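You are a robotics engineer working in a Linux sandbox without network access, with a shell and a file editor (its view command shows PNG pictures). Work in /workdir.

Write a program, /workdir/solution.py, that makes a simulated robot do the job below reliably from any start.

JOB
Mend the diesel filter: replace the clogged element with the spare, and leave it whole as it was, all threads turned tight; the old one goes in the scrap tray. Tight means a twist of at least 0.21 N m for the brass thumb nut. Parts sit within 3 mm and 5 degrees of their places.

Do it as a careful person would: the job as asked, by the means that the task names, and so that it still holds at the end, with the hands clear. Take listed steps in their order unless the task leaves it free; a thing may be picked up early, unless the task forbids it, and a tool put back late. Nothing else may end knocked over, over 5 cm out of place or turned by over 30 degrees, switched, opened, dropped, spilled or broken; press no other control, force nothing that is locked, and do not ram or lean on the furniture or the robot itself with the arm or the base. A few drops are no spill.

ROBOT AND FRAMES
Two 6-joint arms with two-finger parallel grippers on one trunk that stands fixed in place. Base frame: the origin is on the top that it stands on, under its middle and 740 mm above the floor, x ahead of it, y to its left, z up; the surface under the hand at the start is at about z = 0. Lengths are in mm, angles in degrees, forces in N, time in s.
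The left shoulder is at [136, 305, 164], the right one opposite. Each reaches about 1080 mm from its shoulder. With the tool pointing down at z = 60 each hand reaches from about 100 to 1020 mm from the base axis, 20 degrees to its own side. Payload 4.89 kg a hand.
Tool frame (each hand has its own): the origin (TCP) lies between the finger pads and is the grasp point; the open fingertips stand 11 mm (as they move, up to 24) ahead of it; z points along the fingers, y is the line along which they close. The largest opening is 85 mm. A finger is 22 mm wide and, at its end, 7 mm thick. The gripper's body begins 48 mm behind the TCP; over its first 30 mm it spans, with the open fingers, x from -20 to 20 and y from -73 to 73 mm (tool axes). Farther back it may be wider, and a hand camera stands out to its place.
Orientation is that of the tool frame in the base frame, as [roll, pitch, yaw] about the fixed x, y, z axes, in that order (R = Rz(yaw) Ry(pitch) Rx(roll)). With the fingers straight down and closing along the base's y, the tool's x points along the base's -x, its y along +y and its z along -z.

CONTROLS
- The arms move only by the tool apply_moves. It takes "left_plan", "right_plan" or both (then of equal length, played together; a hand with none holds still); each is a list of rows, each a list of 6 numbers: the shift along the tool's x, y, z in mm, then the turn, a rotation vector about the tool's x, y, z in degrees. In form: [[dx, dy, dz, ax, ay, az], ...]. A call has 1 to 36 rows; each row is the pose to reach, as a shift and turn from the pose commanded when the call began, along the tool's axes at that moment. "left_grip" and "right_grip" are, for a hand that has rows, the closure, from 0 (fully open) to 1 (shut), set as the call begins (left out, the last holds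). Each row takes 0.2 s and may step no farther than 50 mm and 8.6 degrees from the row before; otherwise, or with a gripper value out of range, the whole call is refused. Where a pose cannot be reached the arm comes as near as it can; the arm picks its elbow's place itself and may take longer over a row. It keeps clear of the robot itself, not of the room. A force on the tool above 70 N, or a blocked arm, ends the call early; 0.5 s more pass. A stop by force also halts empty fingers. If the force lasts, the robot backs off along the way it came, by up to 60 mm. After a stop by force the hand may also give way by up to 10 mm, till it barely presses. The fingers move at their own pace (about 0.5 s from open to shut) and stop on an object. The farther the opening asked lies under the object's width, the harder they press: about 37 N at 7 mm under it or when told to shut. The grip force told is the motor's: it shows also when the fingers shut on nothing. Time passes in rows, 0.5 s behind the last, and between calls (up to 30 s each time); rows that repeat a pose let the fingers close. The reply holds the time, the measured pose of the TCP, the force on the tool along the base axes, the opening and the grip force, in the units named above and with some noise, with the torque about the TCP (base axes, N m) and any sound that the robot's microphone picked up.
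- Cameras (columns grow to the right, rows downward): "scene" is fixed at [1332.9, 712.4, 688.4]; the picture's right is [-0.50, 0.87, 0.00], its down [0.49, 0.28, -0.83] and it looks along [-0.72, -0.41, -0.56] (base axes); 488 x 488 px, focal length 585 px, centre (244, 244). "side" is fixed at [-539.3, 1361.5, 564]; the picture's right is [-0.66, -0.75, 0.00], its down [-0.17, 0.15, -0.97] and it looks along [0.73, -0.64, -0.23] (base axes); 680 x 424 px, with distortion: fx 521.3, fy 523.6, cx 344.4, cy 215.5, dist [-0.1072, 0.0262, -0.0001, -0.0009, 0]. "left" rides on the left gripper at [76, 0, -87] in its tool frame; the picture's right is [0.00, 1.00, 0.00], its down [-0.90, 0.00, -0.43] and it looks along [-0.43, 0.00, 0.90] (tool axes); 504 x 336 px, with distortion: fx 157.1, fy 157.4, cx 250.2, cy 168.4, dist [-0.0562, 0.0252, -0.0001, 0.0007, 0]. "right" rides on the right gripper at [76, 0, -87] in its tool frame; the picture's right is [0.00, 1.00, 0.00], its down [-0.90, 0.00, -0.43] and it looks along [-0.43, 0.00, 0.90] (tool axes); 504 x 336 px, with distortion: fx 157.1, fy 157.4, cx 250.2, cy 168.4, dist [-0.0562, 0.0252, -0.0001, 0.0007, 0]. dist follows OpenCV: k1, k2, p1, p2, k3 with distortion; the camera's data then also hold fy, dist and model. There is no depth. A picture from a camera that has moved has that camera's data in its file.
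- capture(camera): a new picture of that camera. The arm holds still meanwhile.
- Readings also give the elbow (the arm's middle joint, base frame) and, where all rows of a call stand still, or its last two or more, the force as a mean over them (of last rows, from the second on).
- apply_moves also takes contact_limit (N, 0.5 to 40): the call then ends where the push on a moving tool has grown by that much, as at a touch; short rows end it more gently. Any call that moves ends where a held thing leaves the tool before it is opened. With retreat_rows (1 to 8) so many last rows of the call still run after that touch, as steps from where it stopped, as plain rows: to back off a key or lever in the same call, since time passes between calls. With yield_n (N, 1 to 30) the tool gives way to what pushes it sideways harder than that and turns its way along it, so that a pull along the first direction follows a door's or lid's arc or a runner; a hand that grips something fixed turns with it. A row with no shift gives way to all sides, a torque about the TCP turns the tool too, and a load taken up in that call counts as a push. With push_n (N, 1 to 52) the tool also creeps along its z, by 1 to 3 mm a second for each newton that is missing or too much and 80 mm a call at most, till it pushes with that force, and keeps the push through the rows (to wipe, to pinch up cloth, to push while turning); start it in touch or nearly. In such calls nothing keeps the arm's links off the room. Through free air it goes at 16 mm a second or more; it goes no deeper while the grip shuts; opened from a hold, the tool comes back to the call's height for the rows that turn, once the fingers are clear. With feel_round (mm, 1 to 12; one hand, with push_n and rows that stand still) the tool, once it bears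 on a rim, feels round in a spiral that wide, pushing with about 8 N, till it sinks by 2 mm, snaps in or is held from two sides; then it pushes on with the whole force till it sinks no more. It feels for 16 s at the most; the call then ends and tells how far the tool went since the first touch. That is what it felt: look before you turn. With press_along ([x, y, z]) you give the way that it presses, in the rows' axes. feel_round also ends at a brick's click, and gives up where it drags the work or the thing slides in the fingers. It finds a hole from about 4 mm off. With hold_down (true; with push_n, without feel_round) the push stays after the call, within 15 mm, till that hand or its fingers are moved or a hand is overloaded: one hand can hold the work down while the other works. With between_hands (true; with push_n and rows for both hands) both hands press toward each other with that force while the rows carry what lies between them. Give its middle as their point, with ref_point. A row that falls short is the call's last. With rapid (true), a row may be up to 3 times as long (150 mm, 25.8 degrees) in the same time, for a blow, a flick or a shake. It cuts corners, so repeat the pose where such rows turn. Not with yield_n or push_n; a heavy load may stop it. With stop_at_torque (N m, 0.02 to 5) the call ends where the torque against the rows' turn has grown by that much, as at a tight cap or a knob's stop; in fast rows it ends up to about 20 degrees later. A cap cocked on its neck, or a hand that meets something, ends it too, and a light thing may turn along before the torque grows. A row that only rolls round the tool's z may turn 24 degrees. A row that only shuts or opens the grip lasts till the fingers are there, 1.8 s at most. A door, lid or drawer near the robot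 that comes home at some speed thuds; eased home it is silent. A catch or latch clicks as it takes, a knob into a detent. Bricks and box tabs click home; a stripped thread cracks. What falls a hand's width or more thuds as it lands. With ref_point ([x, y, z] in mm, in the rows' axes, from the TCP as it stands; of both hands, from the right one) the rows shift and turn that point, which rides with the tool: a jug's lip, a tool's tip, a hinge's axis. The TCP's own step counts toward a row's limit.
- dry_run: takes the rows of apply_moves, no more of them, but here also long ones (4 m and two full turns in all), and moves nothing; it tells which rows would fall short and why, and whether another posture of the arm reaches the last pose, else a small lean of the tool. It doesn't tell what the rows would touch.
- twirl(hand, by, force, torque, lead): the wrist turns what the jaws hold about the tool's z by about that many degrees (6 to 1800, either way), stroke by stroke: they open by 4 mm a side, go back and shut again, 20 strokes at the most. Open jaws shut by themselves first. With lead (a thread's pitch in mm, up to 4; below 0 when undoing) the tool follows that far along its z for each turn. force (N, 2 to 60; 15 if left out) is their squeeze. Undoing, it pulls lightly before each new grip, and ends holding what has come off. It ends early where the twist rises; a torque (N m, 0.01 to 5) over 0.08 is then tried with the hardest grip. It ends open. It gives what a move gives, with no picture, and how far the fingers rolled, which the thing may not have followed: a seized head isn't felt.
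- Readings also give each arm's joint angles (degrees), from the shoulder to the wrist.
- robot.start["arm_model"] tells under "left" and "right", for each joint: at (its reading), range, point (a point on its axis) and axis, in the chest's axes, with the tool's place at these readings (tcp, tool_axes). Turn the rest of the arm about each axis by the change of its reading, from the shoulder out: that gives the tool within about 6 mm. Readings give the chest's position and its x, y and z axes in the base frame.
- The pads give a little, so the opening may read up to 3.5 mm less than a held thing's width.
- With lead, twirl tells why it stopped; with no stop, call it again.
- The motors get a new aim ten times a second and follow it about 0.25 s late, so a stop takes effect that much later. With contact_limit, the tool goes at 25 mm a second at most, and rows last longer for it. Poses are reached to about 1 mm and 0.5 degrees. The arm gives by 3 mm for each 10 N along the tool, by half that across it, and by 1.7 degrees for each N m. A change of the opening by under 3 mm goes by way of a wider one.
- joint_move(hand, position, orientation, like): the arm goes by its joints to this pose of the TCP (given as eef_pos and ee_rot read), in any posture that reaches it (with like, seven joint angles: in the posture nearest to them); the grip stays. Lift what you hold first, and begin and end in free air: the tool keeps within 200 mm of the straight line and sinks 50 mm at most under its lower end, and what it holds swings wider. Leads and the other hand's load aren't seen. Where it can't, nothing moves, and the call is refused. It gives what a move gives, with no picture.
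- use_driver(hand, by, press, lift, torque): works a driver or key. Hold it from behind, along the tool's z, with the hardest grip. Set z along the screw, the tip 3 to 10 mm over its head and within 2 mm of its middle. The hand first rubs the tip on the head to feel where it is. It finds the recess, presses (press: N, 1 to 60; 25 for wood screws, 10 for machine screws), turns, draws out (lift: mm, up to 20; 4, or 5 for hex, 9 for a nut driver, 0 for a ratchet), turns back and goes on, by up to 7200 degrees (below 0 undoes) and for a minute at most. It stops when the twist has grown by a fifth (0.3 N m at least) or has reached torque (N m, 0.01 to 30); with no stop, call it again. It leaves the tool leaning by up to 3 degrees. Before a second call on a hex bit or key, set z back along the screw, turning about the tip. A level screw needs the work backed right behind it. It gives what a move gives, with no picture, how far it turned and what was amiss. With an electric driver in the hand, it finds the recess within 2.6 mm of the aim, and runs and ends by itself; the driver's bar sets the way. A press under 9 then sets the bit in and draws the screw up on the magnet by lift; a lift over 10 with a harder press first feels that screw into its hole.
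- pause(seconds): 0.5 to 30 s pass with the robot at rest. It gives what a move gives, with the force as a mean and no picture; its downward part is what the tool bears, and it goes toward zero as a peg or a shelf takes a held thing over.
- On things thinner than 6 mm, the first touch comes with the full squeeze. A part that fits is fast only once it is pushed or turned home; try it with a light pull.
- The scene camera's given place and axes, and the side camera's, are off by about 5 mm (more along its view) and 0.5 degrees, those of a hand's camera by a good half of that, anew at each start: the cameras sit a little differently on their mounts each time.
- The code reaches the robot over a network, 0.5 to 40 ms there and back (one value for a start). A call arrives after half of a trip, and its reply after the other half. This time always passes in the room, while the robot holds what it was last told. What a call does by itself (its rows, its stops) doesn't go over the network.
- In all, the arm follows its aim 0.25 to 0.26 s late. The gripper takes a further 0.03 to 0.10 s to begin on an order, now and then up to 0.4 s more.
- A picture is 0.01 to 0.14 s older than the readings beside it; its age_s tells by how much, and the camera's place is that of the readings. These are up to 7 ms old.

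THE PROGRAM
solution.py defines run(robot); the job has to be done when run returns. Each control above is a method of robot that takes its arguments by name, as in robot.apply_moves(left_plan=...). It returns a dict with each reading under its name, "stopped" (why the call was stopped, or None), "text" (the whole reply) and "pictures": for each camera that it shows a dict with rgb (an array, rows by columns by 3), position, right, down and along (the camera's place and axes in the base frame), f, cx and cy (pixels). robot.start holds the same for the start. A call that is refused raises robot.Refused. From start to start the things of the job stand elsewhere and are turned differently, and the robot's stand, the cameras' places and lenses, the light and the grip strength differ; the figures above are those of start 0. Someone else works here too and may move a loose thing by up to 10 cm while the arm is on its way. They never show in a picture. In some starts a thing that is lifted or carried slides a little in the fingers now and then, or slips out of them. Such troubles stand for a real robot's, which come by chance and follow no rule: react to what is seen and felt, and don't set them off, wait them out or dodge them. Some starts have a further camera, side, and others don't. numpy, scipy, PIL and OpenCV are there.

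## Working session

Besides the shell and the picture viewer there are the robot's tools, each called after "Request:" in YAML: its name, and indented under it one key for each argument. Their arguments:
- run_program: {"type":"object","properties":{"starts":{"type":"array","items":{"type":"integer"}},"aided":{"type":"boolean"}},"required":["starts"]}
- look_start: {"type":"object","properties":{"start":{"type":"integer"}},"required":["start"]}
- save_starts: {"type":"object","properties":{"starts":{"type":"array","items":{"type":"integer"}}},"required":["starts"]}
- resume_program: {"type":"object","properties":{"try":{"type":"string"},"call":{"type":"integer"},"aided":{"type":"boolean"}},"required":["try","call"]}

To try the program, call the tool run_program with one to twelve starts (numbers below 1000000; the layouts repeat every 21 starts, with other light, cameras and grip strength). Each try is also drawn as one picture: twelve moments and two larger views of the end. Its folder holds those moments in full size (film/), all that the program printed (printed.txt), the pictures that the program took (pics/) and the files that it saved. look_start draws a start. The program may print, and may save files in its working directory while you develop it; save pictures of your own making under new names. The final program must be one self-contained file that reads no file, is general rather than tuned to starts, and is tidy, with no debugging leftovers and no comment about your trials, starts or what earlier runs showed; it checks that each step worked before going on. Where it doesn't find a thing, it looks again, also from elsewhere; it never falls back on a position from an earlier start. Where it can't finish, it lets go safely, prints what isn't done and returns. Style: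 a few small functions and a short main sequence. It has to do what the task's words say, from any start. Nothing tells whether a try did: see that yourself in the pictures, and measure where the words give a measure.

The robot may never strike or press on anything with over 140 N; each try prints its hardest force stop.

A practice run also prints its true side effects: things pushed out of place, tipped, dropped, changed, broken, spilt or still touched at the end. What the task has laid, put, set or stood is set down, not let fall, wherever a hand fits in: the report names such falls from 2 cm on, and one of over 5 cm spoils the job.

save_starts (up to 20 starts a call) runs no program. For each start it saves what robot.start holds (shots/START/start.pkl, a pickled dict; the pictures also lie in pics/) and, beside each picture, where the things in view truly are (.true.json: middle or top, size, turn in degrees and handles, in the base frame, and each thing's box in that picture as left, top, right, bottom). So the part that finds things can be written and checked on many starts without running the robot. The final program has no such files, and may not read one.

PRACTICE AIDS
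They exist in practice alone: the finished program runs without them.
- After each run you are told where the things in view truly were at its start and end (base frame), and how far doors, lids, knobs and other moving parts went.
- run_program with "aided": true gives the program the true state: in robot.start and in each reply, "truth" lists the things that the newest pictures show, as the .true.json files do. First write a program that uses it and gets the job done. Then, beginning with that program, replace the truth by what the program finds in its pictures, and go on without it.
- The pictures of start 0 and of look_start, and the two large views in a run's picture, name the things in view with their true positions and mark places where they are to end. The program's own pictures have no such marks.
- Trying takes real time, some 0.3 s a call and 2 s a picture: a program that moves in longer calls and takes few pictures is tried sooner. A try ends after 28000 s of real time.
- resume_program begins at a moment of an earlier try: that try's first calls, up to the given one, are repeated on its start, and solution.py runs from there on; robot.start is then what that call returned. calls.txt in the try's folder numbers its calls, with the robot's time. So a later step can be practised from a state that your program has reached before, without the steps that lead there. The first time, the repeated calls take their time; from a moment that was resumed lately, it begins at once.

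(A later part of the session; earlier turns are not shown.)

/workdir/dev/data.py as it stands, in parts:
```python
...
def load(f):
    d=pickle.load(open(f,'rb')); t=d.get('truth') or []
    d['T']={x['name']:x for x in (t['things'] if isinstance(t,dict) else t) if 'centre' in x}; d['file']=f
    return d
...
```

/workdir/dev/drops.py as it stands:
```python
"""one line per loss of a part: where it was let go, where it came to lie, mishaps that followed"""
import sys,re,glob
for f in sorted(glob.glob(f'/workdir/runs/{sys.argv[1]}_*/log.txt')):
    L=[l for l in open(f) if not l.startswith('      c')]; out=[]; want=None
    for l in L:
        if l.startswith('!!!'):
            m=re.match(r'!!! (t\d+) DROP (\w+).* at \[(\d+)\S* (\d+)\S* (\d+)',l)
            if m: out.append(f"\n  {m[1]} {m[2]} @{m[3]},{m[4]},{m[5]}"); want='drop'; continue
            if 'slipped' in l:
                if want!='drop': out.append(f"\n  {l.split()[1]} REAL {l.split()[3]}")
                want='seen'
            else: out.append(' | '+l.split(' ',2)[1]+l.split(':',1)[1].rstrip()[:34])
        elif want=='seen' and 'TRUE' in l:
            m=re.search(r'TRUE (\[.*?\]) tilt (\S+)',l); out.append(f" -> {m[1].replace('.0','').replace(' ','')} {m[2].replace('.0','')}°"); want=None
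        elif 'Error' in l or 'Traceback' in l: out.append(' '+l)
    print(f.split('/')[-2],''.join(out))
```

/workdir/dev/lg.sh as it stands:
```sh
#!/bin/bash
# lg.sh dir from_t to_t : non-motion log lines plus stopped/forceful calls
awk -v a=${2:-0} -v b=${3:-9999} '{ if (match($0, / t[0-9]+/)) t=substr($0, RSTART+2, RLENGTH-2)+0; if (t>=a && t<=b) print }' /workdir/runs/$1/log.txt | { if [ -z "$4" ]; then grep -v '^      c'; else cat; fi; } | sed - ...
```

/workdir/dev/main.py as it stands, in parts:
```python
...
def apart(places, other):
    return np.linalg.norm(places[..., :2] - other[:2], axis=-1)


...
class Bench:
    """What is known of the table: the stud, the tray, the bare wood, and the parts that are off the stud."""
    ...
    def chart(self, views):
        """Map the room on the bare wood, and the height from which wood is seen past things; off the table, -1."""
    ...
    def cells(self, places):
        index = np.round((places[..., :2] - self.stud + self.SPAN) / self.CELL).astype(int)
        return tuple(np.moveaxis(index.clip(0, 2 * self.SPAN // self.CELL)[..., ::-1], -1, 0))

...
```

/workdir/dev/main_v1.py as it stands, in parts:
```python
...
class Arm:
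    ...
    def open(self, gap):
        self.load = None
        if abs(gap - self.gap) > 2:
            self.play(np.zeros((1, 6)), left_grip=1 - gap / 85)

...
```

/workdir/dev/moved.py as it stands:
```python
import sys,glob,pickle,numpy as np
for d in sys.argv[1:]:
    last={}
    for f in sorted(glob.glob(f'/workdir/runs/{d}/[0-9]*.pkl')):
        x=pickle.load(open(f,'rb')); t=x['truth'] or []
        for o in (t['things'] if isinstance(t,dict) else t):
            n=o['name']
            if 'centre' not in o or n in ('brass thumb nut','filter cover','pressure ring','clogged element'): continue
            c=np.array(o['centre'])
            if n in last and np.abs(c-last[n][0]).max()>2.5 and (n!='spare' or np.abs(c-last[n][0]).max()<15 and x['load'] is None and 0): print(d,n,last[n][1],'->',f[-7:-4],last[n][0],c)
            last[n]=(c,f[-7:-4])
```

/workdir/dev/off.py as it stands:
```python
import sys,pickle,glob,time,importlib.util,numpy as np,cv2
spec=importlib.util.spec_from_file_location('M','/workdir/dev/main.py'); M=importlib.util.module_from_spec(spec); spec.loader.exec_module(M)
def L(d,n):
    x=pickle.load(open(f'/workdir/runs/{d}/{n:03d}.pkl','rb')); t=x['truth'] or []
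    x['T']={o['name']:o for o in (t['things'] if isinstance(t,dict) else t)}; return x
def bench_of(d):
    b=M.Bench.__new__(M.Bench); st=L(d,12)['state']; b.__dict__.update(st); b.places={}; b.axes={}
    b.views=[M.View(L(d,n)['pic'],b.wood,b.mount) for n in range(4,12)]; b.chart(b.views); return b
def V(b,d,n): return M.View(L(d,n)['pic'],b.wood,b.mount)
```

Request:
run_program:
  starts: [33,34,35,36,37,38,39,40,41,42,43,44]
  aided: true

```text
start 33: the program ran to its end; ended at 506 s after 435 calls; force stops 0; side effects: none; picture: runs/019_start33/film.png
truly, at the start (base frame, mm): spare middle [990.0, 375.0, 32.0], turned 41.0 degrees; filter cover middle [830.0, 320.0, 76.0], turned -180.0 degrees; brass thumb nut middle [830.0, 320.0, 124.0], turned -180.0 degrees; scrap tray top [620.0, 378.0, 4.0], turned -20.0 degrees; model boat leaflet middle [469.0, -20.0, 133.0], turned -90.0 degrees; fuse box leaflet middle [820.0, -81.0, 133.0], turned 0.0 degrees; cabin roof middle [322.0, -20.0, 21.0], turned -90.0 degrees; large orange fuse middle [624.0, -265.0, 23.0], turned -90.0 degrees; blue cabin middle [290.0, 390.0, 17.0], turned -90.0 degrees; roof rest middle [322.0, -20.0, 6.0], turned -90.0 degrees; scrap tray middle [620.0, 378.0, 15.0], turned 160.0 degrees; diesel filter leaflet middle [868.0, 150.0, 133.0], turned 180.0 degrees; large blue fuse middle [624.0, -305.0, 23.0], turned -90.0 degrees
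truly, at the end (base frame, mm): spare middle [830.0, 320.0, 67.0], turned 42.0 degrees; filter cover middle [829.0, 320.0, 76.0], turned -165.0 degrees; brass thumb nut middle [830.0, 320.0, 131.0], turned 104.0 degrees; clogged element middle [622.0, 378.0, 36.0], turned 180.0 degrees; scrap tray top [620.0, 378.0, 4.0], turned -20.0 degrees; diesel filter leaflet middle [868.0, 150.0, 133.0], turned 180.0 degrees; model boat leaflet middle [469.0, -20.0, 133.0], turned -90.0 degrees; scrap tray middle [620.0, 378.0, 15.0], turned 160.0 degrees; fuse box leaflet middle [820.0, -81.0, 133.0], turned 0.0 degrees; cabin roof middle [322.0, -20.0, 21.0], turned -90.0 degrees; large orange fuse middle [624.0, -265.0, 23.0], turned -90.0 degrees; roof rest middle [322.0, -20.0, 6.0], turned -90.0 degrees; large blue fuse middle [624.0, -305.0, 23.0], turned -90.0 degrees
truly, parts that move: nutcracker lever turns from 0 (shut) to 76 (open) degrees: -0 at the start, -0 to -0 on the way, -0 at the end; kitchen scale tare button slides from 0 (shut) to 2 (open) mm: -0 at the start, -0 to -0 on the way, -0 at the end
fit pressure ring: it slipped out of the fingers
fit pressure ring: it slipped out of the fingers
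screw_down thumb nut: it slipped out of the fingers

start 34: the program ran to its end; ended at 916 s after 881 calls; force stops 0; side effects: none; picture: runs/019_start34/film.png
truly, at the start (base frame, mm): spare middle [1025.0, 357.0, 32.0], turned -125.0 degrees; filter cover middle [830.0, 320.0, 76.0], turned -180.0 degrees; brass thumb nut middle [830.0, 320.0, 124.0], turned -180.0 degrees; scrap tray top [623.0, 355.0, 4.0], turned -1.0 degrees; model boat leaflet middle [469.0, -20.0, 133.0], turned -90.0 degrees; scrap tray middle [623.0, 355.0, 15.0], turned 179.0 degrees; cabin roof middle [322.0, -20.0, 21.0], turned -90.0 degrees; roof rest middle [322.0, -20.0, 6.0], turned -90.0 degrees; model hull middle [205.0, -20.0, 26.0], turned -90.0 degrees
truly, at the end (base frame, mm): spare middle [830.0, 319.0, 67.0], turned -129.0 degrees; filter cover middle [830.0, 319.0, 76.0], turned -166.0 degrees; brass thumb nut middle [615.0, 338.0, 12.0], turned 103.0 degrees; clogged element middle [637.0, 372.0, 36.0], turned -167.0 degrees; scrap tray top [623.0, 355.0, 4.0], turned -1.0 degrees; model boat leaflet middle [469.0, -20.0, 133.0], turned -90.0 degrees; diesel filter leaflet middle [865.0, 134.0, 133.0], turned 179.0 degrees; scrap tray middle [623.0, 355.0, 15.0], turned 179.0 degrees; cabin roof middle [322.0, -20.0, 21.0], turned -90.0 degrees; roof rest middle [322.0, -20.0, 6.0], turned -90.0 degrees; model hull middle [205.0, -20.0, 26.0], turned -90.0 degrees
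truly, parts that move: candle drawer slides from 0 (shut) to 335 (open) mm: 0 at the start, 0 to 0 on the way, 0 at the end; nutcracker lever turns from 0 (shut) to 76 (open) degrees: -0 at the start, -0 to -0 on the way, -0 at the end
put_aside cover: it slipped out of the fingers
put_aside pressure ring: it slipped out of the fingers
put_aside pressure ring: it slipped out of the fingers
put_aside pressure ring: it slipped out of the fingers
screw_down thumb nut: it slipped out of the fingers
screw_down thumb nut: it is nowhere to be seen
screw_down thumb nut: it is nowhere to be seen
screw_down thumb nut: it is nowhere to be seen
screw_down thumb nut: it is nowhere to be seen
screw_down thumb nut: it is nowhere to be seen
screw_down thumb nut: the arm fell short
screw_down thumb nut: the arm fell short
screw_down thumb nut: the arm fell short
screw_down thumb nut: the arm fell short
withdraw: the arm fell short
Not done: screw down thumb nut

start 35: the program ran to its end; ended at 731 s after 667 calls; force stops 0; side effects: diesel cover on the floor; picture: runs/019_start35/film.png
truly, at the start (base frame, mm): spare middle [894.0, 406.0, 32.0], turned 158.0 degrees; filter cover middle [830.0, 320.0, 76.0], turned -180.0 degrees; brass thumb nut middle [830.0, 320.0, 124.0], turned -180.0 degrees; scrap tray top [671.0, 380.0, 4.0], turned -7.0 degrees; model boat leaflet middle [469.0, -20.0, 133.0], turned -90.0 degrees; fuse box leaflet middle [820.0, -81.0, 133.0], turned 0.0 degrees; large orange fuse middle [624.0, -265.0, 23.0], turned -90.0 degrees; cabin roof middle [322.0, -20.0, 21.0], turned -90.0 degrees; roof rest middle [322.0, -20.0, 6.0], turned -90.0 degrees; large blue fuse middle [624.0, -305.0, 23.0], turned -90.0 degrees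; blue cabin middle [290.0, 390.0, 17.0], turned -90.0 degrees; diesel filter leaflet middle [851.0, 139.0, 133.0], turned 178.0 degrees; red cabin middle [290.0, 280.0, 21.0], turned -90.0 degrees; fuse stand middle [598.0, -365.0, 9.0], turned 0.0 degrees
truly, at the end (base frame, mm): spare middle [830.0, 321.0, 67.0], turned 155.0 degrees; pressure ring middle [830.0, 320.0, 105.0], turned -142.0 degrees; filter cover middle [-39.0, 145.0, -710.0], turned 65.0 degrees; brass thumb nut middle [534.0, 282.0, 8.0], turned 96.0 degrees; clogged element middle [670.0, 382.0, 36.0], turned -180.0 degrees; scrap tray top [671.0, 380.0, 4.0], turned -7.0 degrees; model boat leaflet middle [469.0, -20.0, 133.0], turned -90.0 degrees; red cabin middle [290.0, 280.0, 21.0], turned -90.0 degrees; blue cabin middle [289.0, 390.0, 17.0], turned -90.0 degrees; fuse box leaflet middle [820.0, -81.0, 133.0], turned 0.0 degrees; large orange fuse middle [624.0, -265.0, 23.0], turned -90.0 degrees; cabin roof middle [322.0, -20.0, 21.0], turned -90.0 degrees; roof rest middle [322.0, -20.0, 6.0], turned -90.0 degrees; large blue fuse middle [624.0, -305.0, 23.0], turned -90.0 degrees; diesel filter leaflet middle [851.0, 139.0, 133.0], turned 178.0 degrees; model hull middle [205.0, -20.0, 26.0], turned -90.0 degrees
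truly, parts that move: nutcracker lever turns from 0 (shut) to 76 (open) degrees: -0 at the start, -0 to -0 on the way, -0 at the end
put_aside cover: it slipped out of the fingers
fit spare element: it slipped out of the fingers
fit pressure ring: it slipped out of the fingers
fit cover: it slipped out of the fingers
fit cover: it is nowhere to be seen
fit cover: it is nowhere to be seen
fit cover: it is nowhere to be seen
fit cover: it is nowhere to be seen
fit cover: it is nowhere to be seen
fit cover: it is nowhere to be seen
fit cover: it is nowhere to be seen
fit cover: it is nowhere to be seen
fit cover: it is nowhere to be seen
Not done: fit cover
Not done: screw down thumb nut

start 36: the program ran to its end; ended at 1133 s after 1070 calls; force stops 0; side effects: none; picture: runs/019_start36/film.png
truly, at the start (base frame, mm): spare middle [859.0, 431.0, 32.0], turned -94.0 degrees; filter cover middle [830.0, 320.0, 76.0], turned -180.0 degrees; brass thumb nut middle [830.0, 320.0, 124.0], turned -180.0 degrees; scrap tray top [686.0, 367.0, 4.0], turned 8.0 degrees; model boat leaflet middle [469.0, -20.0, 133.0], turned -90.0 degrees; fuse box leaflet middle [820.0, -81.0, 133.0], turned 0.0 degrees; diesel filter leaflet middle [810.0, 134.0, 133.0], turned -178.0 degrees; cabin roof middle [322.0, -20.0, 21.0], turned -90.0 degrees; roof rest middle [322.0, -20.0, 6.0], turned -90.0 degrees; large orange fuse middle [624.0, -265.0, 23.0], turned -90.0 degrees; large blue fuse middle [624.0, -305.0, 23.0], turned -90.0 degrees
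truly, at the end (base frame, mm): spare middle [830.0, 319.0, 67.0], turned -94.0 degrees; filter cover middle [830.0, 320.0, 76.0], turned 178.0 degrees; brass thumb nut middle [643.0, 350.0, 20.0], turned 162.0 degrees; clogged element middle [706.0, 380.0, 36.0], turned -172.0 degrees; scrap tray top [686.0, 367.0, 4.0], turned 8.0 degrees; model boat leaflet middle [469.0, -20.0, 133.0], turned -90.0 degrees; scrap tray middle [686.0, 367.0, 15.0], turned -172.0 degrees; diesel filter leaflet middle [810.0, 134.0, 133.0], turned -178.0 degrees; fuse box leaflet middle [820.0, -81.0, 133.0], turned 0.0 degrees; cabin roof middle [322.0, -20.0, 21.0], turned -90.0 degrees; roof rest middle [322.0, -20.0, 6.0], turned -90.0 degrees; large orange fuse middle [624.0, -265.0, 23.0], turned -90.0 degrees; large blue fuse middle [624.0, -305.0, 23.0], turned -90.0 degrees
put_aside pressure ring: it slipped out of the fingers
screw_down thumb nut: it slipped out of the fingers
screw_down thumb nut: it slipped out of the fingers
screw_down thumb nut: the fingers have met something on the way down
screw_down thumb nut: something is in the hand's way
screw_down thumb nut: the fingers have met something on the way down
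screw_down thumb nut: the fingers have met something on the way down
screw_down thumb nut: the fingers have met something on the way down
screw_down thumb nut: the fingers have met something on the way down
screw_down thumb nut: the fingers have met something on the way down
screw_down thumb nut: the fingers have met something on the way down
Not done: screw down thumb nut

start 37: the program ran to its end; ended at 464 s after 365 calls; force stops 0; side effects: none; picture: runs/019_start37/film.png
truly, at the start (base frame, mm): spare middle [912.0, 416.0, 32.0], turned 147.0 degrees; filter cover middle [830.0, 320.0, 76.0], turned -180.0 degrees; brass thumb nut middle [830.0, 320.0, 124.0], turned -180.0 degrees; scrap tray top [673.0, 383.0, 4.0], turned -19.0 degrees; model boat leaflet middle [469.0, -20.0, 133.0], turned -90.0 degrees; cabin roof middle [322.0, -20.0, 21.0], turned -90.0 degrees; model hull middle [205.0, -20.0, 26.0], turned -90.0 degrees; blue cabin middle [290.0, 390.0, 17.0], turned -90.0 degrees
truly, at the end (base frame, mm): spare middle [829.0, 320.0, 67.0], turned 174.0 degrees; filter cover middle [830.0, 321.0, 76.0], turned 172.0 degrees; brass thumb nut middle [830.0, 320.0, 131.0], turned 107.0 degrees; clogged element middle [677.0, 382.0, 36.0], turned -180.0 degrees; scrap tray top [673.0, 383.0, 4.0], turned -19.0 degrees; diesel filter leaflet middle [820.0, 144.0, 133.0], turned -180.0 degrees; model boat leaflet middle [469.0, -20.0, 133.0], turned -90.0 degrees; scrap tray middle [673.0, 383.0, 15.0], turned 161.0 degrees; cabin roof middle [322.0, -20.0, 21.0], turned -90.0 degrees; model hull middle [205.0, -20.0, 26.0], turned -90.0 degrees
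truly, parts that move: nutcracker lever turns from 0 (shut) to 76 (open) degrees: -0 at the start, -0 to -0 on the way, -0 at the end
put_aside thumb nut: it slipped out of the fingers
fit spare element: it slipped out of the fingers

start 38: the program ran to its end; ended at 637 s after 569 calls; force stops 0; side effects: diesel clogged was dropped, not set down; picture: runs/019_start38/film.png
truly, at the start (base frame, mm): spare middle [953.0, 277.0, 32.0], turned 83.0 degrees; filter cover middle [830.0, 320.0, 76.0], turned -180.0 degrees; brass thumb nut middle [830.0, 320.0, 124.0], turned -180.0 degrees; scrap tray top [680.0, 366.0, 4.0], turned -29.0 degrees; model boat leaflet middle [469.0, -20.0, 133.0], turned -90.0 degrees; fuse box leaflet middle [820.0, -81.0, 133.0], turned 0.0 degrees; cabin roof middle [322.0, -20.0, 21.0], turned -90.0 degrees; diesel filter leaflet middle [840.0, 131.0, 133.0], turned 180.0 degrees; large orange fuse middle [624.0, -265.0, 23.0], turned -90.0 degrees; roof rest middle [322.0, -20.0, 6.0], turned -90.0 degrees; large blue fuse middle [624.0, -305.0, 23.0], turned -90.0 degrees; scrap tray middle [680.0, 366.0, 15.0], turned 151.0 degrees; blue cabin middle [290.0, 390.0, 17.0], turned -90.0 degrees
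truly, at the end (base frame, mm): spare middle [953.0, 277.0, 32.0], turned 83.0 degrees; pressure ring middle [431.0, 330.0, 6.0], turned 90.0 degrees; filter cover middle [542.0, 400.0, 41.0], turned -143.0 degrees; brass thumb nut middle [533.0, 280.0, 8.0], turned 97.0 degrees; clogged element middle [772.0, 339.0, 41.0], turned 147.0 degrees; scrap tray top [677.0, 367.0, 4.0], turned -28.0 degrees; model boat leaflet middle [469.0, -20.0, 133.0], turned -90.0 degrees; diesel filter leaflet middle [840.0, 131.0, 133.0], turned 180.0 degrees; scrap tray middle [677.0, 367.0, 15.0], turned 152.0 degrees; fuse box leaflet middle [820.0, -81.0, 133.0], turned 0.0 degrees; cabin roof middle [322.0, -20.0, 21.0], turned -90.0 degrees; roof rest middle [322.0, -20.0, 6.0], turned -90.0 degrees; large orange fuse middle [624.0, -265.0, 23.0], turned -90.0 degrees; large blue fuse middle [624.0, -305.0, 23.0], turned -90.0 degrees
put_aside cover: it slipped out of the fingers
put_aside pressure ring: it slipped out of the fingers
scrap clogged element: it slipped out of the fingers
scrap clogged element: it slipped out of the fingers
scrap clogged element: it is not where it seems to be
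scrap clogged element: it is not where it seems to be
scrap clogged element: the fingers have met something on the way down
scrap clogged element: the fingers have met something on the way down
scrap clogged element: it is not where it seems to be
scrap clogged element: the fingers have met something on the way down
scrap clogged element: it is not where it seems to be
scrap clogged element: the fingers have met something on the way down
Not done: scrap clogged element
Not done: fit spare element
Not done: fit pressure ring
Not done: fit cover
Not done: screw down thumb nut

start 39: the program ran to its end; ended at 920 s after 836 calls; force stops 0; side effects: diesel nut was dropped, not set down; diesel clogged was dropped, not set down; diesel cover was dropped, not set down; picture: runs/019_start39/film.png
truly, at the start (base frame, mm): spare middle [842.0, 442.0, 32.0], turned 116.0 degrees; filter cover middle [830.0, 320.0, 76.0], turned -180.0 degrees; brass thumb nut middle [830.0, 320.0, 124.0], turned -180.0 degrees; scrap tray top [625.0, 338.0, 4.0], turned -19.0 degrees; model boat leaflet middle [469.0, -20.0, 133.0], turned -90.0 degrees; fuse box leaflet middle [820.0, -81.0, 133.0], turned 0.0 degrees; diesel filter leaflet middle [835.0, 136.0, 133.0], turned 179.0 degrees; cabin roof middle [322.0, -20.0, 21.0], turned -90.0 degrees; roof rest middle [322.0, -20.0, 6.0], turned -90.0 degrees; blue cabin middle [290.0, 390.0, 17.0], turned -90.0 degrees; large orange fuse middle [624.0, -265.0, 23.0], turned -90.0 degrees; scrap tray middle [625.0, 338.0, 15.0], turned 161.0 degrees
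truly, at the end (base frame, mm): 
put_aside thumb nut: it slipped out of the fingers
put_aside thumb nut: it slipped out of the fingers
put_aside thumb nut: it slipped out of the fingers
put_aside pressure ring: it slipped out of the fingers
scrap clogged element: it slipped out of the fingers
fit spare element: it slipped out of the fingers
fit cover: it slipped out of the fingers
fit cover: it is nowhere to be seen
fit cover: it is nowhere to be seen
fit cover: it is nowhere to be seen
fit cover: it is nowhere to be seen
fit cover: it is nowhere to be seen
fit cover: it is nowhere to be seen
fit cover: it is nowhere to be seen
fit cover: it is nowhere to be seen
fit cover: it is nowhere to be seen
Not done: fit cover
Not done: screw down thumb nut

start 40: the program ran to its end; ended at 511 s after 415 calls; force stops 0; side effects: none; picture: runs/019_start40/film.png
truly, at the start (base frame, mm): spare middle [908.0, 428.0, 32.0], turned -100.0 degrees; filter cover middle [830.0, 320.0, 76.0], turned -180.0 degrees; brass thumb nut middle [830.0, 320.0, 124.0], turned -180.0 degrees; scrap tray top [676.0, 387.0, 4.0], turned -24.0 degrees; model boat leaflet middle [469.0, -20.0, 133.0], turned -90.0 degrees; blue cabin middle [290.0, 390.0, 17.0], turned -90.0 degrees; scrap tray middle [676.0, 387.0, 15.0], turned 156.0 degrees; fuse box leaflet middle [820.0, -81.0, 133.0], turned 0.0 degrees; red cabin middle [290.0, 280.0, 21.0], turned -90.0 degrees; cabin roof middle [322.0, -20.0, 21.0], turned -90.0 degrees; large orange fuse middle [624.0, -265.0, 23.0], turned -90.0 degrees; roof rest middle [322.0, -20.0, 6.0], turned -90.0 degrees; diesel filter leaflet middle [857.0, 142.0, 133.0], turned 179.0 degrees; large blue fuse middle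 [624.0, -305.0, 23.0], turned -90.0 degrees
truly, at the end (base frame, mm): spare middle [829.0, 321.0, 67.0], turned -166.0 degrees; filter cover middle [830.0, 320.0, 76.0], turned 165.0 degrees; brass thumb nut middle [830.0, 320.0, 131.0], turned 107.0 degrees; clogged element middle [678.0, 392.0, 36.0], turned -179.0 degrees; scrap tray top [676.0, 387.0, 4.0], turned -24.0 degrees; diesel filter leaflet middle [857.0, 142.0, 133.0], turned 179.0 degrees; model boat leaflet middle [469.0, -20.0, 133.0], turned -90.0 degrees; scrap tray middle [676.0, 387.0, 15.0], turned 156.0 degrees; fuse box leaflet middle [820.0, -81.0, 133.0], turned 0.0 degrees; cabin roof middle [322.0, -20.0, 21.0], turned -90.0 degrees; large orange fuse middle [624.0, -265.0, 23.0], turned -90.0 degrees; roof rest middle [322.0, -20.0, 6.0], turned -90.0 degrees; large blue fuse middle [624.0, -305.0, 23.0], turned -90.0 degrees
truly, parts that move: nutcracker lever turns from 0 (shut) to 76 (open) degrees: -0 at the start, -0 to -0 on the way, -0 at the end
put_aside thumb nut: it slipped out of the fingers
fit spare element: it slipped out of the fingers
fit pressure ring: it slipped out of the fingers

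start 41: the program ran to its end; ended at 689 s after 627 calls; force stops 0; side effects: diesel cover on the floor; picture: runs/019_start41/film.png
truly, at the start (base frame, mm): spare middle [996.0, 389.0, 32.0], turned 56.0 degrees; filter cover middle [830.0, 320.0, 76.0], turned -180.0 degrees; brass thumb nut middle [830.0, 320.0, 124.0], turned -180.0 degrees; scrap tray top [613.0, 348.0, 4.0], turned 5.0 degrees; model boat leaflet middle [469.0, -20.0, 133.0], turned -90.0 degrees; cabin roof middle [322.0, -20.0, 21.0], turned -90.0 degrees; roof rest middle [322.0, -20.0, 6.0], turned -90.0 degrees; model hull middle [205.0, -20.0, 26.0], turned -90.0 degrees; blue cabin middle [290.0, 390.0, 17.0], turned -90.0 degrees
truly, at the end (base frame, mm): spare middle [830.0, 320.0, 67.0], turned 55.0 degrees; pressure ring middle [829.0, 320.0, 105.0], turned 180.0 degrees; filter cover middle [378.0, 306.0, -710.0], turned 101.0 degrees; brass thumb nut middle [461.0, 303.0, 8.0], turned 105.0 degrees; clogged element middle [618.0, 351.0, 36.0], turned 180.0 degrees; scrap tray top [613.0, 348.0, 4.0], turned 5.0 degrees; model boat leaflet middle [469.0, -20.0, 133.0], turned -90.0 degrees; blue cabin middle [290.0, 390.0, 17.0], turned -90.0 degrees; scrap tray middle [613.0, 348.0, 15.0], turned -175.0 degrees; red cabin middle [290.0, 280.0, 21.0], turned -90.0 degrees; cabin roof middle [322.0, -20.0, 21.0], turned -90.0 degrees; roof rest middle [322.0, -20.0, 6.0], turned -90.0 degrees; model hull middle [205.0, -20.0, 26.0], turned -90.0 degrees
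truly, parts that move: nutcracker lever turns from 0 (shut) to 76 (open) degrees: -0 at the start, -0 to -0 on the way, -0 at the end; kitchen scale tare button slides from 0 (shut) to 2 (open) mm: -0 at the start, -0 to -0 on the way, -0 at the end; candle drawer slides from 0 (shut) to 335 (open) mm: 0 at the start, 0 to 0 on the way, 0 at the end
put_aside thumb nut: it slipped out of the fingers
put_aside thumb nut: it slipped out of the fingers
fit cover: it slipped out of the fingers
fit cover: it is nowhere to be seen
fit cover: it is nowhere to be seen
fit cover: it is nowhere to be seen
fit cover: it is nowhere to be seen
fit cover: it is nowhere to be seen
fit cover: it is nowhere to be seen
fit cover: it is nowhere to be seen
fit cover: it is nowhere to be seen
fit cover: it is nowhere to be seen
Not done: fit cover
Not done: screw down thumb nut

start 42: the program ran to its end; ended at 456 s after 418 calls; force stops 0; side effects: diesel cover on the floor; picture: runs/019_start42/film.png
truly, at the start (base frame, mm): spare middle [940.0, 355.0, 32.0], turned 54.0 degrees; filter cover middle [830.0, 320.0, 76.0], turned -180.0 degrees; brass thumb nut middle [830.0, 320.0, 124.0], turned -180.0 degrees; scrap tray top [694.0, 372.0, 4.0], turned -7.0 degrees; model boat leaflet middle [469.0, -20.0, 133.0], turned -90.0 degrees; cabin roof middle [322.0, -20.0, 21.0], turned -90.0 degrees; roof rest middle [322.0, -20.0, 6.0], turned -90.0 degrees; model hull middle [205.0, -20.0, 26.0], turned -90.0 degrees; scrap tray middle [694.0, 372.0, 15.0], turned 173.0 degrees; blue cabin middle [290.0, 390.0, 17.0], turned -90.0 degrees; red cabin middle [290.0, 280.0, 21.0], turned -90.0 degrees
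truly, at the end (base frame, mm): spare middle [940.0, 355.0, 32.0], turned 54.0 degrees; pressure ring middle [830.0, 320.0, 105.0], turned 180.0 degrees; filter cover middle [27.0, 1081.0, -710.0], turned 148.0 degrees; brass thumb nut middle [550.0, 289.0, 8.0], turned 98.0 degrees; clogged element middle [830.0, 320.0, 67.0], turned 180.0 degrees; scrap tray top [694.0, 372.0, 4.0], turned -7.0 degrees; model boat leaflet middle [469.0, -20.0, 133.0], turned -90.0 degrees; red cabin middle [290.0, 280.0, 21.0], turned -90.0 degrees; blue cabin middle [275.0, 388.0, 17.0], turned -77.0 degrees; cabin roof middle [322.0, -20.0, 21.0], turned -90.0 degrees; roof rest middle [322.0, -20.0, 6.0], turned -90.0 degrees; model hull middle [205.0, -20.0, 26.0], turned -90.0 degrees
put_aside cover: it slipped out of the fingers
put_aside cover: it is nowhere to be seen
put_aside cover: it is nowhere to be seen
put_aside cover: it is nowhere to be seen
put_aside cover: it is nowhere to be seen
put_aside cover: it is nowhere to be seen
put_aside cover: it is nowhere to be seen
put_aside cover: it is nowhere to be seen
put_aside cover: it is nowhere to be seen
put_aside cover: it is nowhere to be seen
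Not done: put aside cover
Not done: put aside pressure ring
Not done: scrap clogged element
Not done: fit spare element
Not done: fit pressure ring
Not done: fit cover
Not done: screw down thumb nut

start 43: the program ran to its end; ended at 532 s after 446 calls; force stops 0; side effects: diesel clogged was dropped, not set down; picture: runs/019_start43/film.png
truly, at the start (base frame, mm): spare middle [769.0, 415.0, 32.0], turned -41.0 degrees; filter cover middle [830.0, 320.0, 76.0], turned -180.0 degrees; brass thumb nut middle [830.0, 320.0, 124.0], turned -180.0 degrees; scrap tray top [639.0, 328.0, 4.0], turned -16.0 degrees; model boat leaflet middle [469.0, -20.0, 133.0], turned -90.0 degrees; fuse box leaflet middle [820.0, -81.0, 133.0], turned 0.0 degrees; cabin roof middle [322.0, -20.0, 21.0], turned -90.0 degrees; large orange fuse middle [624.0, -265.0, 23.0], turned -90.0 degrees; roof rest middle [322.0, -20.0, 6.0], turned -90.0 degrees; diesel filter leaflet middle [848.0, 134.0, 133.0], turned -180.0 degrees; blue cabin middle [290.0, 390.0, 17.0], turned -90.0 degrees; large blue fuse middle [624.0, -305.0, 23.0], turned -90.0 degrees
truly, at the end (base frame, mm): spare middle [830.0, 319.0, 67.0], turned -41.0 degrees; filter cover middle [830.0, 321.0, 76.0], turned 164.0 degrees; brass thumb nut middle [830.0, 320.0, 131.0], turned 166.0 degrees; clogged element middle [641.0, 334.0, 36.0], turned 179.0 degrees; scrap tray top [639.0, 328.0, 4.0], turned -16.0 degrees; model boat leaflet middle [469.0, -20.0, 133.0], turned -90.0 degrees; diesel filter leaflet middle [848.0, 134.0, 133.0], turned -180.0 degrees; fuse box leaflet middle [820.0, -81.0, 133.0], turned 0.0 degrees; scrap tray middle [639.0, 328.0, 15.0], turned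 164.0 degrees; cabin roof middle [322.0, -20.0, 21.0], turned -90.0 degrees; large orange fuse middle [624.0, -265.0, 23.0], turned -90.0 degrees; roof rest middle [322.0, -20.0, 6.0], turned -90.0 degrees; large blue fuse middle [624.0, -305.0, 23.0], turned -90.0 degrees
put_aside thumb nut: it slipped out of the fingers
put_aside pressure ring: it slipped out of the fingers
scrap clogged element: it slipped out of the fingers
fit pressure ring: it slipped out of the fingers

start 44: the program ran to its end; ended at 901 s after 833 calls; force stops 0; side effects: diesel cover on the floor; diesel nut was dropped, not set down; diesel cover was dropped, not set down; picture: runs/019_start44/film.png
truly, at the start (base frame, mm): spare middle [827.0, 450.0, 32.0], turned -113.0 degrees; filter cover middle [830.0, 320.0, 76.0], turned -180.0 degrees; brass thumb nut middle [830.0, 320.0, 124.0], turned -180.0 degrees; scrap tray top [619.0, 379.0, 4.0], turned -28.0 degrees; model boat leaflet middle [469.0, -20.0, 133.0], turned -90.0 degrees; cabin roof middle [322.0, -20.0, 21.0], turned -90.0 degrees; blue cabin middle [290.0, 390.0, 17.0], turned -90.0 degrees; model hull middle [205.0, -20.0, 26.0], turned -90.0 degrees
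truly, at the end (base frame, mm): spare middle [830.0, 320.0, 67.0], turned -114.0 degrees; pressure ring middle [830.0, 320.0, 105.0], turned -88.0 degrees; filter cover middle [-176.0, 962.0, -710.0], turned -131.0 degrees; brass thumb nut middle [486.0, 280.0, 8.0], turned 102.0 degrees; clogged element middle [623.0, 376.0, 36.0], turned -175.0 degrees; scrap tray top [617.0, 380.0, 4.0], turned -28.0 degrees; model boat leaflet middle [469.0, -20.0, 133.0], turned -90.0 degrees; blue cabin middle [290.0, 390.0, 17.0], turned -90.0 degrees; scrap tray middle [617.0, 380.0, 15.0], turned 152.0 degrees; red cabin middle [290.0, 280.0, 21.0], turned -90.0 degrees; cabin roof middle [322.0, -20.0, 21.0], turned -90.0 degrees; roof rest middle [322.0, -20.0, 6.0], turned -90.0 degrees; model hull middle [205.0, -20.0, 26.0], turned -90.0 degrees
put_aside thumb nut: it slipped out of the fingers
put_aside thumb nut: it slipped out of the fingers
put_aside pressure ring: it slipped out of the fingers
put_aside pressure ring: it slipped out of the fingers
put_aside pressure ring: it slipped out of the fingers
fit cover: it slipped out of the fingers
fit cover: it is not where it seems to be
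fit cover: it is not where it seems to be
fit cover: it is not where it seems to be
fit cover: it slipped out of the fingers
fit cover: it is nowhere to be seen
fit cover: it is nowhere to be seen
fit cover: it is nowhere to be seen
fit cover: it is nowhere to be seen
fit cover: it is nowhere to be seen
Not done: fit cover
Not done: screw down thumb nut
```

```bash
cd /workdir; python dev/drops.py 019 | sed 's/\( | t[0-9]* it is nowhere to be seen\)\+/ | nowhere…/' | cut -c1-260; python dev/moved.py $(cd runs; ls -d 019_*)
```

```text
019_start33 
  t280 pressure @796,468,68 -> [797,469,6] 0°
  t313 pressure @814,394,180 -> [814,389,6] 0°
  t421 REAL thumb -> [479,284,8] 0°
019_start34 
  t146 cover @636,372,239 -> [631,374,45] 0°
  t214 REAL pressure -> [781,388,6] 0°
  t241 pressure @781,387,96 -> [781,390,6] 0°
  t278 pressure @750,432,152 -> [750,432,6] 0°
  t507 thumb @562,305,180 -> [615,338,12] 0° | nowhere… | t790 the arm fell short | t793 the arm fell short | t849 the arm fell short | t906 the arm fell short | t909 the arm fell short | t916 screw down thumb nut
019_start35 
  t146 cover @630,375,239 -> [683,373,34] 90°
  t279 spare @845,338,224 -> [898,420,32] 180°
  t355 pressure @801,319,180 -> [779,255,6] 0°
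  t426 cover @577,393,239 -> [-39,145,-710] 90° | nowhere… | t730 fit cover | t730 screw down thumb nut
019_start36 
  t176 pressure @542,321,180 -> [488,322,6] 0°
  t396 thumb @541,297,151 -> [540,299,8] 0°
  t467 thumb @743,312,180 -> [641,351,19] 90° | t526 the fingers have met something on | t719 something is in the hand's way | t783 the fingers have met something on | t850 the fingers have met something on | t919 the fingers have met something on | t990 the f
019_start37 
  t117 thumb @541,281,151 -> [541,282,8] 0°
  t287 spare @911,417,147 -> [898,430,32] 0°
019_start38 
  t148 cover @609,378,240 -> [532,424,30] 90°
  t221 pressure @686,321,180 -> [678,322,10] 0°
  t290 clogged @831,320,206 -> [830,320,67] 0°
  t310 clogged @753,343,224 -> [769,328,46] 70° | t388 it is not where it seems to be | t437 it is not where it seems to be | t470 the fingers have met something on | t489 the fingers have met something on | t541 it is not where it seems to be | t558 the finge
019_start39 
  t120 thumb @750,342,178 -> [750,342,8] 0°
  t155 thumb @557,388,181 -> [512,403,8] 180°
  t192 REAL thumb -> [478,404,8] 180°
  t300 pressure @771,388,179
  t363 clogged @724,325,222
  t451 REAL spare
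  t558 REAL cover: | nowhere… | t920 fit cover | t920 screw down thumb nut
019_start40 
  t117 thumb @576,286,180 -> [576,285,8] 0°
  t294 spare @907,428,97 -> [902,437,32] 0°
  t372 pressure @500,310,179 -> [506,324,6] 0°
019_start41 
  t116 thumb @487,307,182 -> [482,308,8] 0°
  t152 REAL thumb -> [463,301,8] 0°
  t392 cover @694,357,241 -> [378,306,-710] 90° | nowhere… | t689 fit cover | t689 screw down thumb nut
019_start42 
  t148 cover @622,385,239 -> [27,1081,-710] 90° | nowhere… | t456 put aside cover | t456 put aside pressure ring | t456 scrap clogged element | t456 fit spare element | t456 fit pressure ring | t456 fit cover | t456 screw down thumb nut
019_start43 
  t122 thumb @749,345,177 -> [746,345,8] 0°
  t234 pressure @860,404,179 -> [860,404,6] 0°
  t300 clogged @639,323,174 -> [640,324,36] 0°
  t402 pressure @870,431,97 -> [870,432,6] 0°
019_start44 
  t115 thumb @514,282,179 -> [476,279,8] 0°
  t152 thumb @485,278,53 -> [485,279,8] 0°
  t253 pressure @654,320,179 -> [603,400,10] 0°
  t292 pressure @389,322,46 -> [389,322,6] 0°
  t331 REAL pressure -> [390,322,6] 0°
  t516 cover @773,335,239 -> [725,350,42] 114° | t579 it is not where it seems to be | t621 it is not where it seems to be | t678 it is not where it seems to be
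  t709 cover @465,409,215 -> [-176,962,-710] 90° | nowhere… | t901 fit cover | t901 screw down thumb nut
019_start42 blue cabin 013 -> 015 [290. 390.  17.] [275. 388.  17.]
```

```bash
cd /workdir; dev/lg.sh 019_start43 300 350 all | grep -v 'F\[.*gap 85' | cut -c1-125 | head -42; echo; dev/lg.sh 019_start39 185 600 | cut -c1-110 | grep -v 'best_head\|find_tray\|free_spot\|spot ' | head -70
```

```text
!!! t300 DROP clogged element at [639.5 323.9 174.1] [0 0.2]
c227 t300.9 n1 [0.1 -0 24.7 0 0 0] {g0.33} at [638.8 323.6 147.9] F[0.8 0.5 0.3] Tz 0.01 gap 56.9/0.1  
c228 t302.2 n3 [0 0 0 0 0 0] {g0.63} at [638.8 323.6 147.9] F[0.3 0 -0.6] Tz -0.02 gap 30.8/0.1  
!!! t302 scrap clogged element: it slipped out of the fingers
c229 t303.1 n1 [0 0 0 0 0 0] {g0.37} at [638.8 323.6 147.8] F[0.1 0.3 0] Tz 0.02 gap 53/0  
c230 t303.9 n1 [-0 0.1 -32.1 0.2 -0.2 -0.2]  at [637.3 323.6 181.6] F[-0.6 0.3 -0.2] Tz 0.03 gap 53/0  
39 t312 search clogged -> (0.34 [639.5 323.7 36] [0 0 1]) TRUE [640, 324, 36] tilt 0
42 t318 search clogged -> (0.50 [639.7 323.7 36] [0 0 1]) TRUE [640, 324, 36] tilt 0
42 t318 spot clogged -> ([639.7 323.7 36] [0 0 1]) TRUE [640, 324, 36] tilt 0
42 t318 best_heading clogged -> (-30 0)
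c247 t319.6 n1 [0 0 0 0 0 0] {g0.22} at [638.9 325.9 241.9] F[0.2 0 0.2] Tz -0.01 gap 66/0  
c248 t322.4 n11 [0.1 0.2 0 -0 -0 -85.7]  at [639.8 326.1 241.9] F[0 -0.9 -0.2] Tz -0.01 gap 66/0.1  
c249 t323.5 n3 [0 0 124 -0 -0 0]  at [639.4 323.4 119.2] F[0.2 -0.9 1.2] Tz 0.01 gap 66/0  
c251 t326.5 n12 [0 0 55 0 -0 0] {cl: 4} at [639.5 325.4 62.6] F[-0.7 0.3 0.2] Tz -0.01 gap 66/0  
c252 t327.2 n1 [-0.7 -1 1.1 0 -0 0]  at [638.8 324.6 61.4] F[-0.1 -0.1 1.2] Tz -0.01 gap 66/0.1  
c253 t327.9 n1 [-0.8 -0.3 0.3 0 -0 0]  at [639.5 322.7 61.4] F[0 -0.3 0.5] Tz 0 gap 66/0  
c254 t328.7 n1 [0.3 0.7 0.3 0 -0 0]  at [640.1 323.7 61.2] F[0.3 -0.5 -0.1] Tz -0.01 gap 66/0.1  
c255 t329.6 n1 [0 0 0 0 0 0] {g0.63} at [640.1 323.7 61.4] F[-0.1 -0.5 0.8] Tz 0.02 gap 44/39.5  
c256 t330.5 n2 [-0 -0 -15 0 -0 0]  at [639.3 324.2 76.3] F[-0.6 -0.3 -0.7] Tz -0.02 gap 44/40.3  
c257 t332.1 n5 [-0 -0 -149.7 0 -0 0]  at [640.7 325.2 225.6] F[0 0.1 -1.3] Tz 0.01 gap 44/40  
c258 t332.8 n1 [2.8 1.5 -0 0 -0.2 0]  at [639.9 328.2 226.6] F[0.1 -0.3 -0.3] Tz 0 gap 44/40.4  
44 t333 find_held clogged -> (0.67 [0.7 -0 -6.7 0.6]) TRUE [639, 329, 201] tilt 0
45 t333 find_tray clogged -> (0.61 [640.3 331.3 75])
45 t333 best_heading clogged -> (-30 0.20)
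c261 t333.8 n1 [1.3 5.9 -0 0 0 -0]  at [640.2 334.6 225.8] F[0.6 0.2 -1.1] Tz 0.01 gap 44/39.7  
c262 t335.4 n5 [0.4 0 122.8 0 0 -0]  at [641.7 333.5 103.9] F[0.1 -0.6 -0.3] Tz -0.01 gap 44/39.7  
c263 t337.3 n7 [0.1 0 32 -0 0 -0] {cl: 3} at [640.1 332.2 71.3] F[0.4 0.3 0.2] Tz 0 gap 44/39.9  
c264 t339.4 n9 [0.1 0 16 -0 0 -0] {cl: 3} at [641.5 333.2 61.6] F[-0.3 0.4 0.6] Tz -0.01 gap 44/40.1 STOP 8 
c265 t340.3 n1 [0 0 0 0 0 0] {g0.22} at [641 333.4 61.4] F[0.1 0.2 -0.2] Tz 0.02 gap 66.2/0  
c266 t341.2 n2 [-0.3 0.2 -60 0.2 0.1 0.3]  at [640.3 333.7 120.4] F[0 0.1 0.8] Tz -0.01 gap 66.2/0.1  
c267 t342.1 n2 [-0.2 -0 -58.4 -0 0 0]  at [640.7 333.2 180.5] F[-0.4 -0.4 -0.1] Tz -0.02 gap 66.2/0.1  
c268 t343.5 n4 [0.1 -2.3 -0 -0.1 0.2 -30]  at [638.8 330.8 180.4] F[-0.3 -0.4 0.3] Tz 0.01 gap 66.2/0.1  
46 t344 find_tray  -> (0.76 [638.8 325.3 75])
46 t344 search clogged -> (0.73 [641.1 333.6 36] [0 0 1]) TRUE [641, 334, 36] tilt 0
c270 t344.7 n1 [0 0 0 0 0 0] {left_grip: 0} at [638.9 331.1 180.3] F[1.1 -0.4 0.3] Tz 0.01 gap 84.8/0.1  
c271 t345.5 n1 [-0 0 -44 0 -0 0]  at [636.5 332.6 222.9] F[-0.4 0.2 -0.3] Tz 0.01 gap 84.8/0  
c272 t346.8 n4 [-129.2 84.1 0 -0 0 0]  at [773 412.8 223.5] F[-0.5 0.1 0.8] Tz -0.02 gap 84.8/0.1  
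47 t347 search spare -> (0.46 [769.1 414.9 32] [0 0 1]) TRUE [769, 415, 32] tilt 0
47 t347 spot spare -> ([769.1 414.9 32] [0 0 1]) TRUE [769, 415, 32] tilt 0
47 t347 best_heading spare -> (0 0)
c274 t348.1 n1 [0 0 0 0 0 0] {g0.22} at [772.5 412.7 223.5] F[-0.3 0.2 0.1] Tz 0.03 gap 66.1/0.1  
c275 t348.8 n1 [-0 0 -16 0 0 0]  at [769.7 413.4 238.4] F[-0.4 -0.6 0.2] Tz 0.03 gap 66.1/0.1  

26 t190 find_held thumb -> (0.59 [-1.6 0.3 15.9 -0.1]) TRUE [477, 409, 163] tilt 180
!!! t192 put_aside thumb nut: it slipped out of the fingers
29 t203 search thumb -> (0.60 [477.9 404.5 9.8] [0 0 1]) TRUE [478, 404, 8] tilt 180
32 t209 search thumb -> (0.61 [478 404.4 9.8] [0 0 1]) TRUE [478, 404, 8] tilt 180
34 t225 find_held thumb -> (0.61 [-0.8 0.2 15.2 0.3]) TRUE [478, 405, 160] tilt 180
34 t247 feel_top  -> 15.20
35 t247 search thumb -> (0.39 [474.9 405 9.8] [0 0 1])
36 t262 feel_top  -> 115.90
36 t262 feel_on_stud cover -> 35.90
37 t274 find_held cover -> (0.57 [-2.2 0.5 -9.4 -1.1])
38 t282 search cover -> (0.66 [462 280.2 40] [0 0 1])
39 t292 feel_top  -> 111.20
39 t292 feel_on_stud pressure -> 99.50
!!! t300 DROP pressure ring at [771.9 388.1 179.6] [0 -0.3]
!!! t302 put_aside pressure ring: it slipped out of the fingers
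42 t311 search pressure -> (0.61 [768.8 391.1 5.8] [0 0 1])
45 t317 search pressure -> (0.60 [769.1 390.8 5.8] [0 0 1])
47 t333 find_held pressure -> (0.52 [-1.2 0.1 15.3 -4.9])
48 t342 search pressure -> (0.61 [734.5 431 5.8] [0 0 1])
49 t354 feel_top  -> 98.80
49 t354 feel_on_stud clogged -> 34.80
!!! t363 DROP clogged element at [724.6 325.6 222.6] [0 0.4]
!!! t366 scrap clogged element: it slipped out of the fingers
52 t374 search clogged -> (0.32 [724 339.1 32] [0 0 1])
55 t380 search clogged -> (0.39 [723.6 339.1 32] [0 0 1])
58 t386 search clogged -> (0.27 [723.6 339.7 32] [0 0 1])
61 t393 search clogged -> (0.42 [723.9 339.1 32] [0 0 1])
63 t409 find_held clogged -> (0.61 [2.3 -0 -7.4 2.9])
65 t420 search clogged -> (0.71 [621.5 341.5 36] [0 0 1])
66 t424 search spare -> (0.44 [842.7 441.5 32] [0 0 1])
69 t432 search spare -> (0.46 [841.9 441.7 32] [0 0 1])
72 t438 search spare -> (0.51 [841.8 441.8 32] [0 0 1])
!!! t451 fit spare element: it slipped out of the fingers
76 t460 search spare -> (0.48 [854.6 456.1 32] [0 0 1])
79 t466 search spare -> (0.49 [854.3 456.1 32] [0 0 1])
81 t482 find_held spare -> (0.70 [-1.6 0.2 -4.8 0.2])
81 t490 enter spare -> 118.60
82 t507 feel_top  -> 99.00
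82 t507 feel_on_stud spare -> 35.00
83 t510 search pressure -> (0.58 [734 430.6 5.8] [0 0 1])
85 t525 find_held pressure -> (0.42 [-1.8 0 15.7 0.1])
85 t531 enter pressure -> 118.70
86 t542 feel_top  -> 110.80
86 t542 feel_on_stud pressure -> 99.10
87 t546 search cover -> (0.61 [462 280.4 40] [0 0 1])
!!! t558 fit cover: it slipped out of the fingers
91 t565 search cover -> (0.16 [314.2 277.4 40] [0 0 1])
94 t571 search cover -> (0.12 [315.9 272.9 29] [1 -0 0])
97 t579 search cover -> (0.04 [645.8 23.7 40] [0 0 1])
100 t586 search cover -> (0.14 [434.2 185.4 29] [0.1 1 0])
103 t593 search cover -> (0.15 [425.7 194.3 29] [-0.6 0.8 0])
106 t599 search cover -> (0.08 [439.4 193 29] [0.1 1 0])
!!! t599 fit cover: it is nowhere to be seen
```

View /workdir/runs/019_start39/film.png

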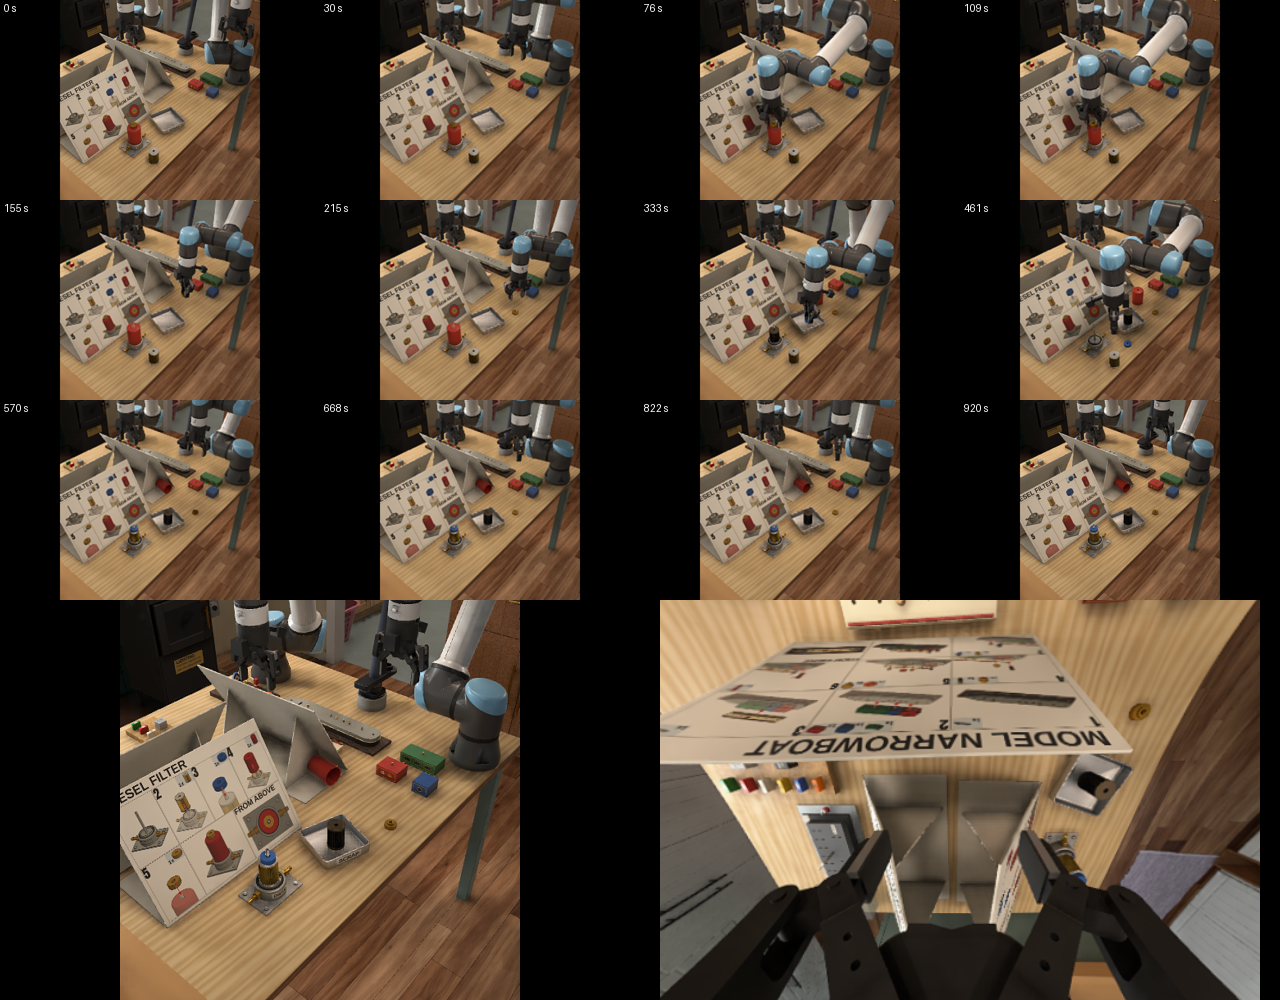

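```bash
cd /workdir; python dev/drops.py 018 | grep -v 'thumb @8[23]' | grep -v '^019\|^018_start[0-9]* $' | cut -c1-100; cat > /tmp/t.py <<'EOF'
import sys; sys.path.insert(0,'/workdir/dev')
from off import *
tiles=[]
for d in [f'018_start{s}' for s in range(21,33)]+[f'019_start{s}' for s in range(33,42)]:
    room,sky=pickle.load(open(f'/workdir/runs/{d}/chart.pkl','rb')); st=L(d,12)['state']
    b=M.Bench.__new__(M.Bench); b.__dict__.update(st); b.room,b.skyline=room,sky
    xs,ys=np.meshgrid(np.arange(380,1100,2.),np.arange(520,220,-2.)); P=np.stack([xs,ys],-1)
    r=room[b.cells(P)]; im=np.zeros(r.shape+(3,),np.uint8); im[r>0]=(200,200,200); im[r>40]=(150,230,230); im[r>54]=(80,220,80)
    im[np.abs(M.apart(P,np.array([60,420]))-842)<1.2]=(0,0,255); im[np.abs(M.apart(P,np.array([60,420]))-885)<1.2]=(255,0,0)
    tiles.append(np.pad(im,((2,2),(2,2),(0,0)),constant_values=90))
cv2.imwrite('/tmp/m.png',np.vstack([np.hstack(tiles[i:i+3]) for i in range(0,21,3)]))
EOF
python /tmp/t.py
```

```text
  t217 cover @673,369,242 -> [669,370,45] 0°
  t323 REAL spare -> [832,462,32] 0°
  t193 REAL thumb -> [731,306,8] 0°
  t222 REAL cover: -> [826,319,90] 14°
  t146 thumb @742,307,180 -> [741,249,15] 60° | t213 something is in the hand's way | t233 the finge
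  t269 thumb @559,284,47 | t278 put aside thumb nut | t278 put aside cover | t278 put aside pressure
  t187 cover @496,371,241 -> [485,373,41] 0°
  t214 cover @485,372,136 -> [485,372,41] 0°
  t175 REAL thumb -> [498,280,8] 0°
  t335 spare @830,320,186 -> [829,321,67] 0°
  t249 REAL cover: -> [459,296,41] 0°
  t156 thumb @516,273,93 -> [517,273,8] 0°
  t239 cover @829,320,221 -> [830,320,76] 0°
  t226 pressure @837,375,180 -> [839,411,6] 180°
  t198 REAL thumb -> [487,288,8] 0°
  t302 REAL pressure -> [392,332,6] 0°
  t336 REAL pressure -> [388,337,6] 0°
  t374 REAL pressure -> [390,335,6] 0°Traceback (most recent call last):
  File "/tmp/t.py", line 5, in <module>
    room,sky=pickle.load(open(f'/workdir/runs/{d}/chart.pkl','rb')); st=L(d,12)['state']
                         ~~~~^^^^^^^^^^^^^^^^^^^^^^^^^^^^^^^^^^^^^
FileNotFoundError: [Errno 2] No such file or directory: '/workdir/runs/018_start21/chart.pkl'
```

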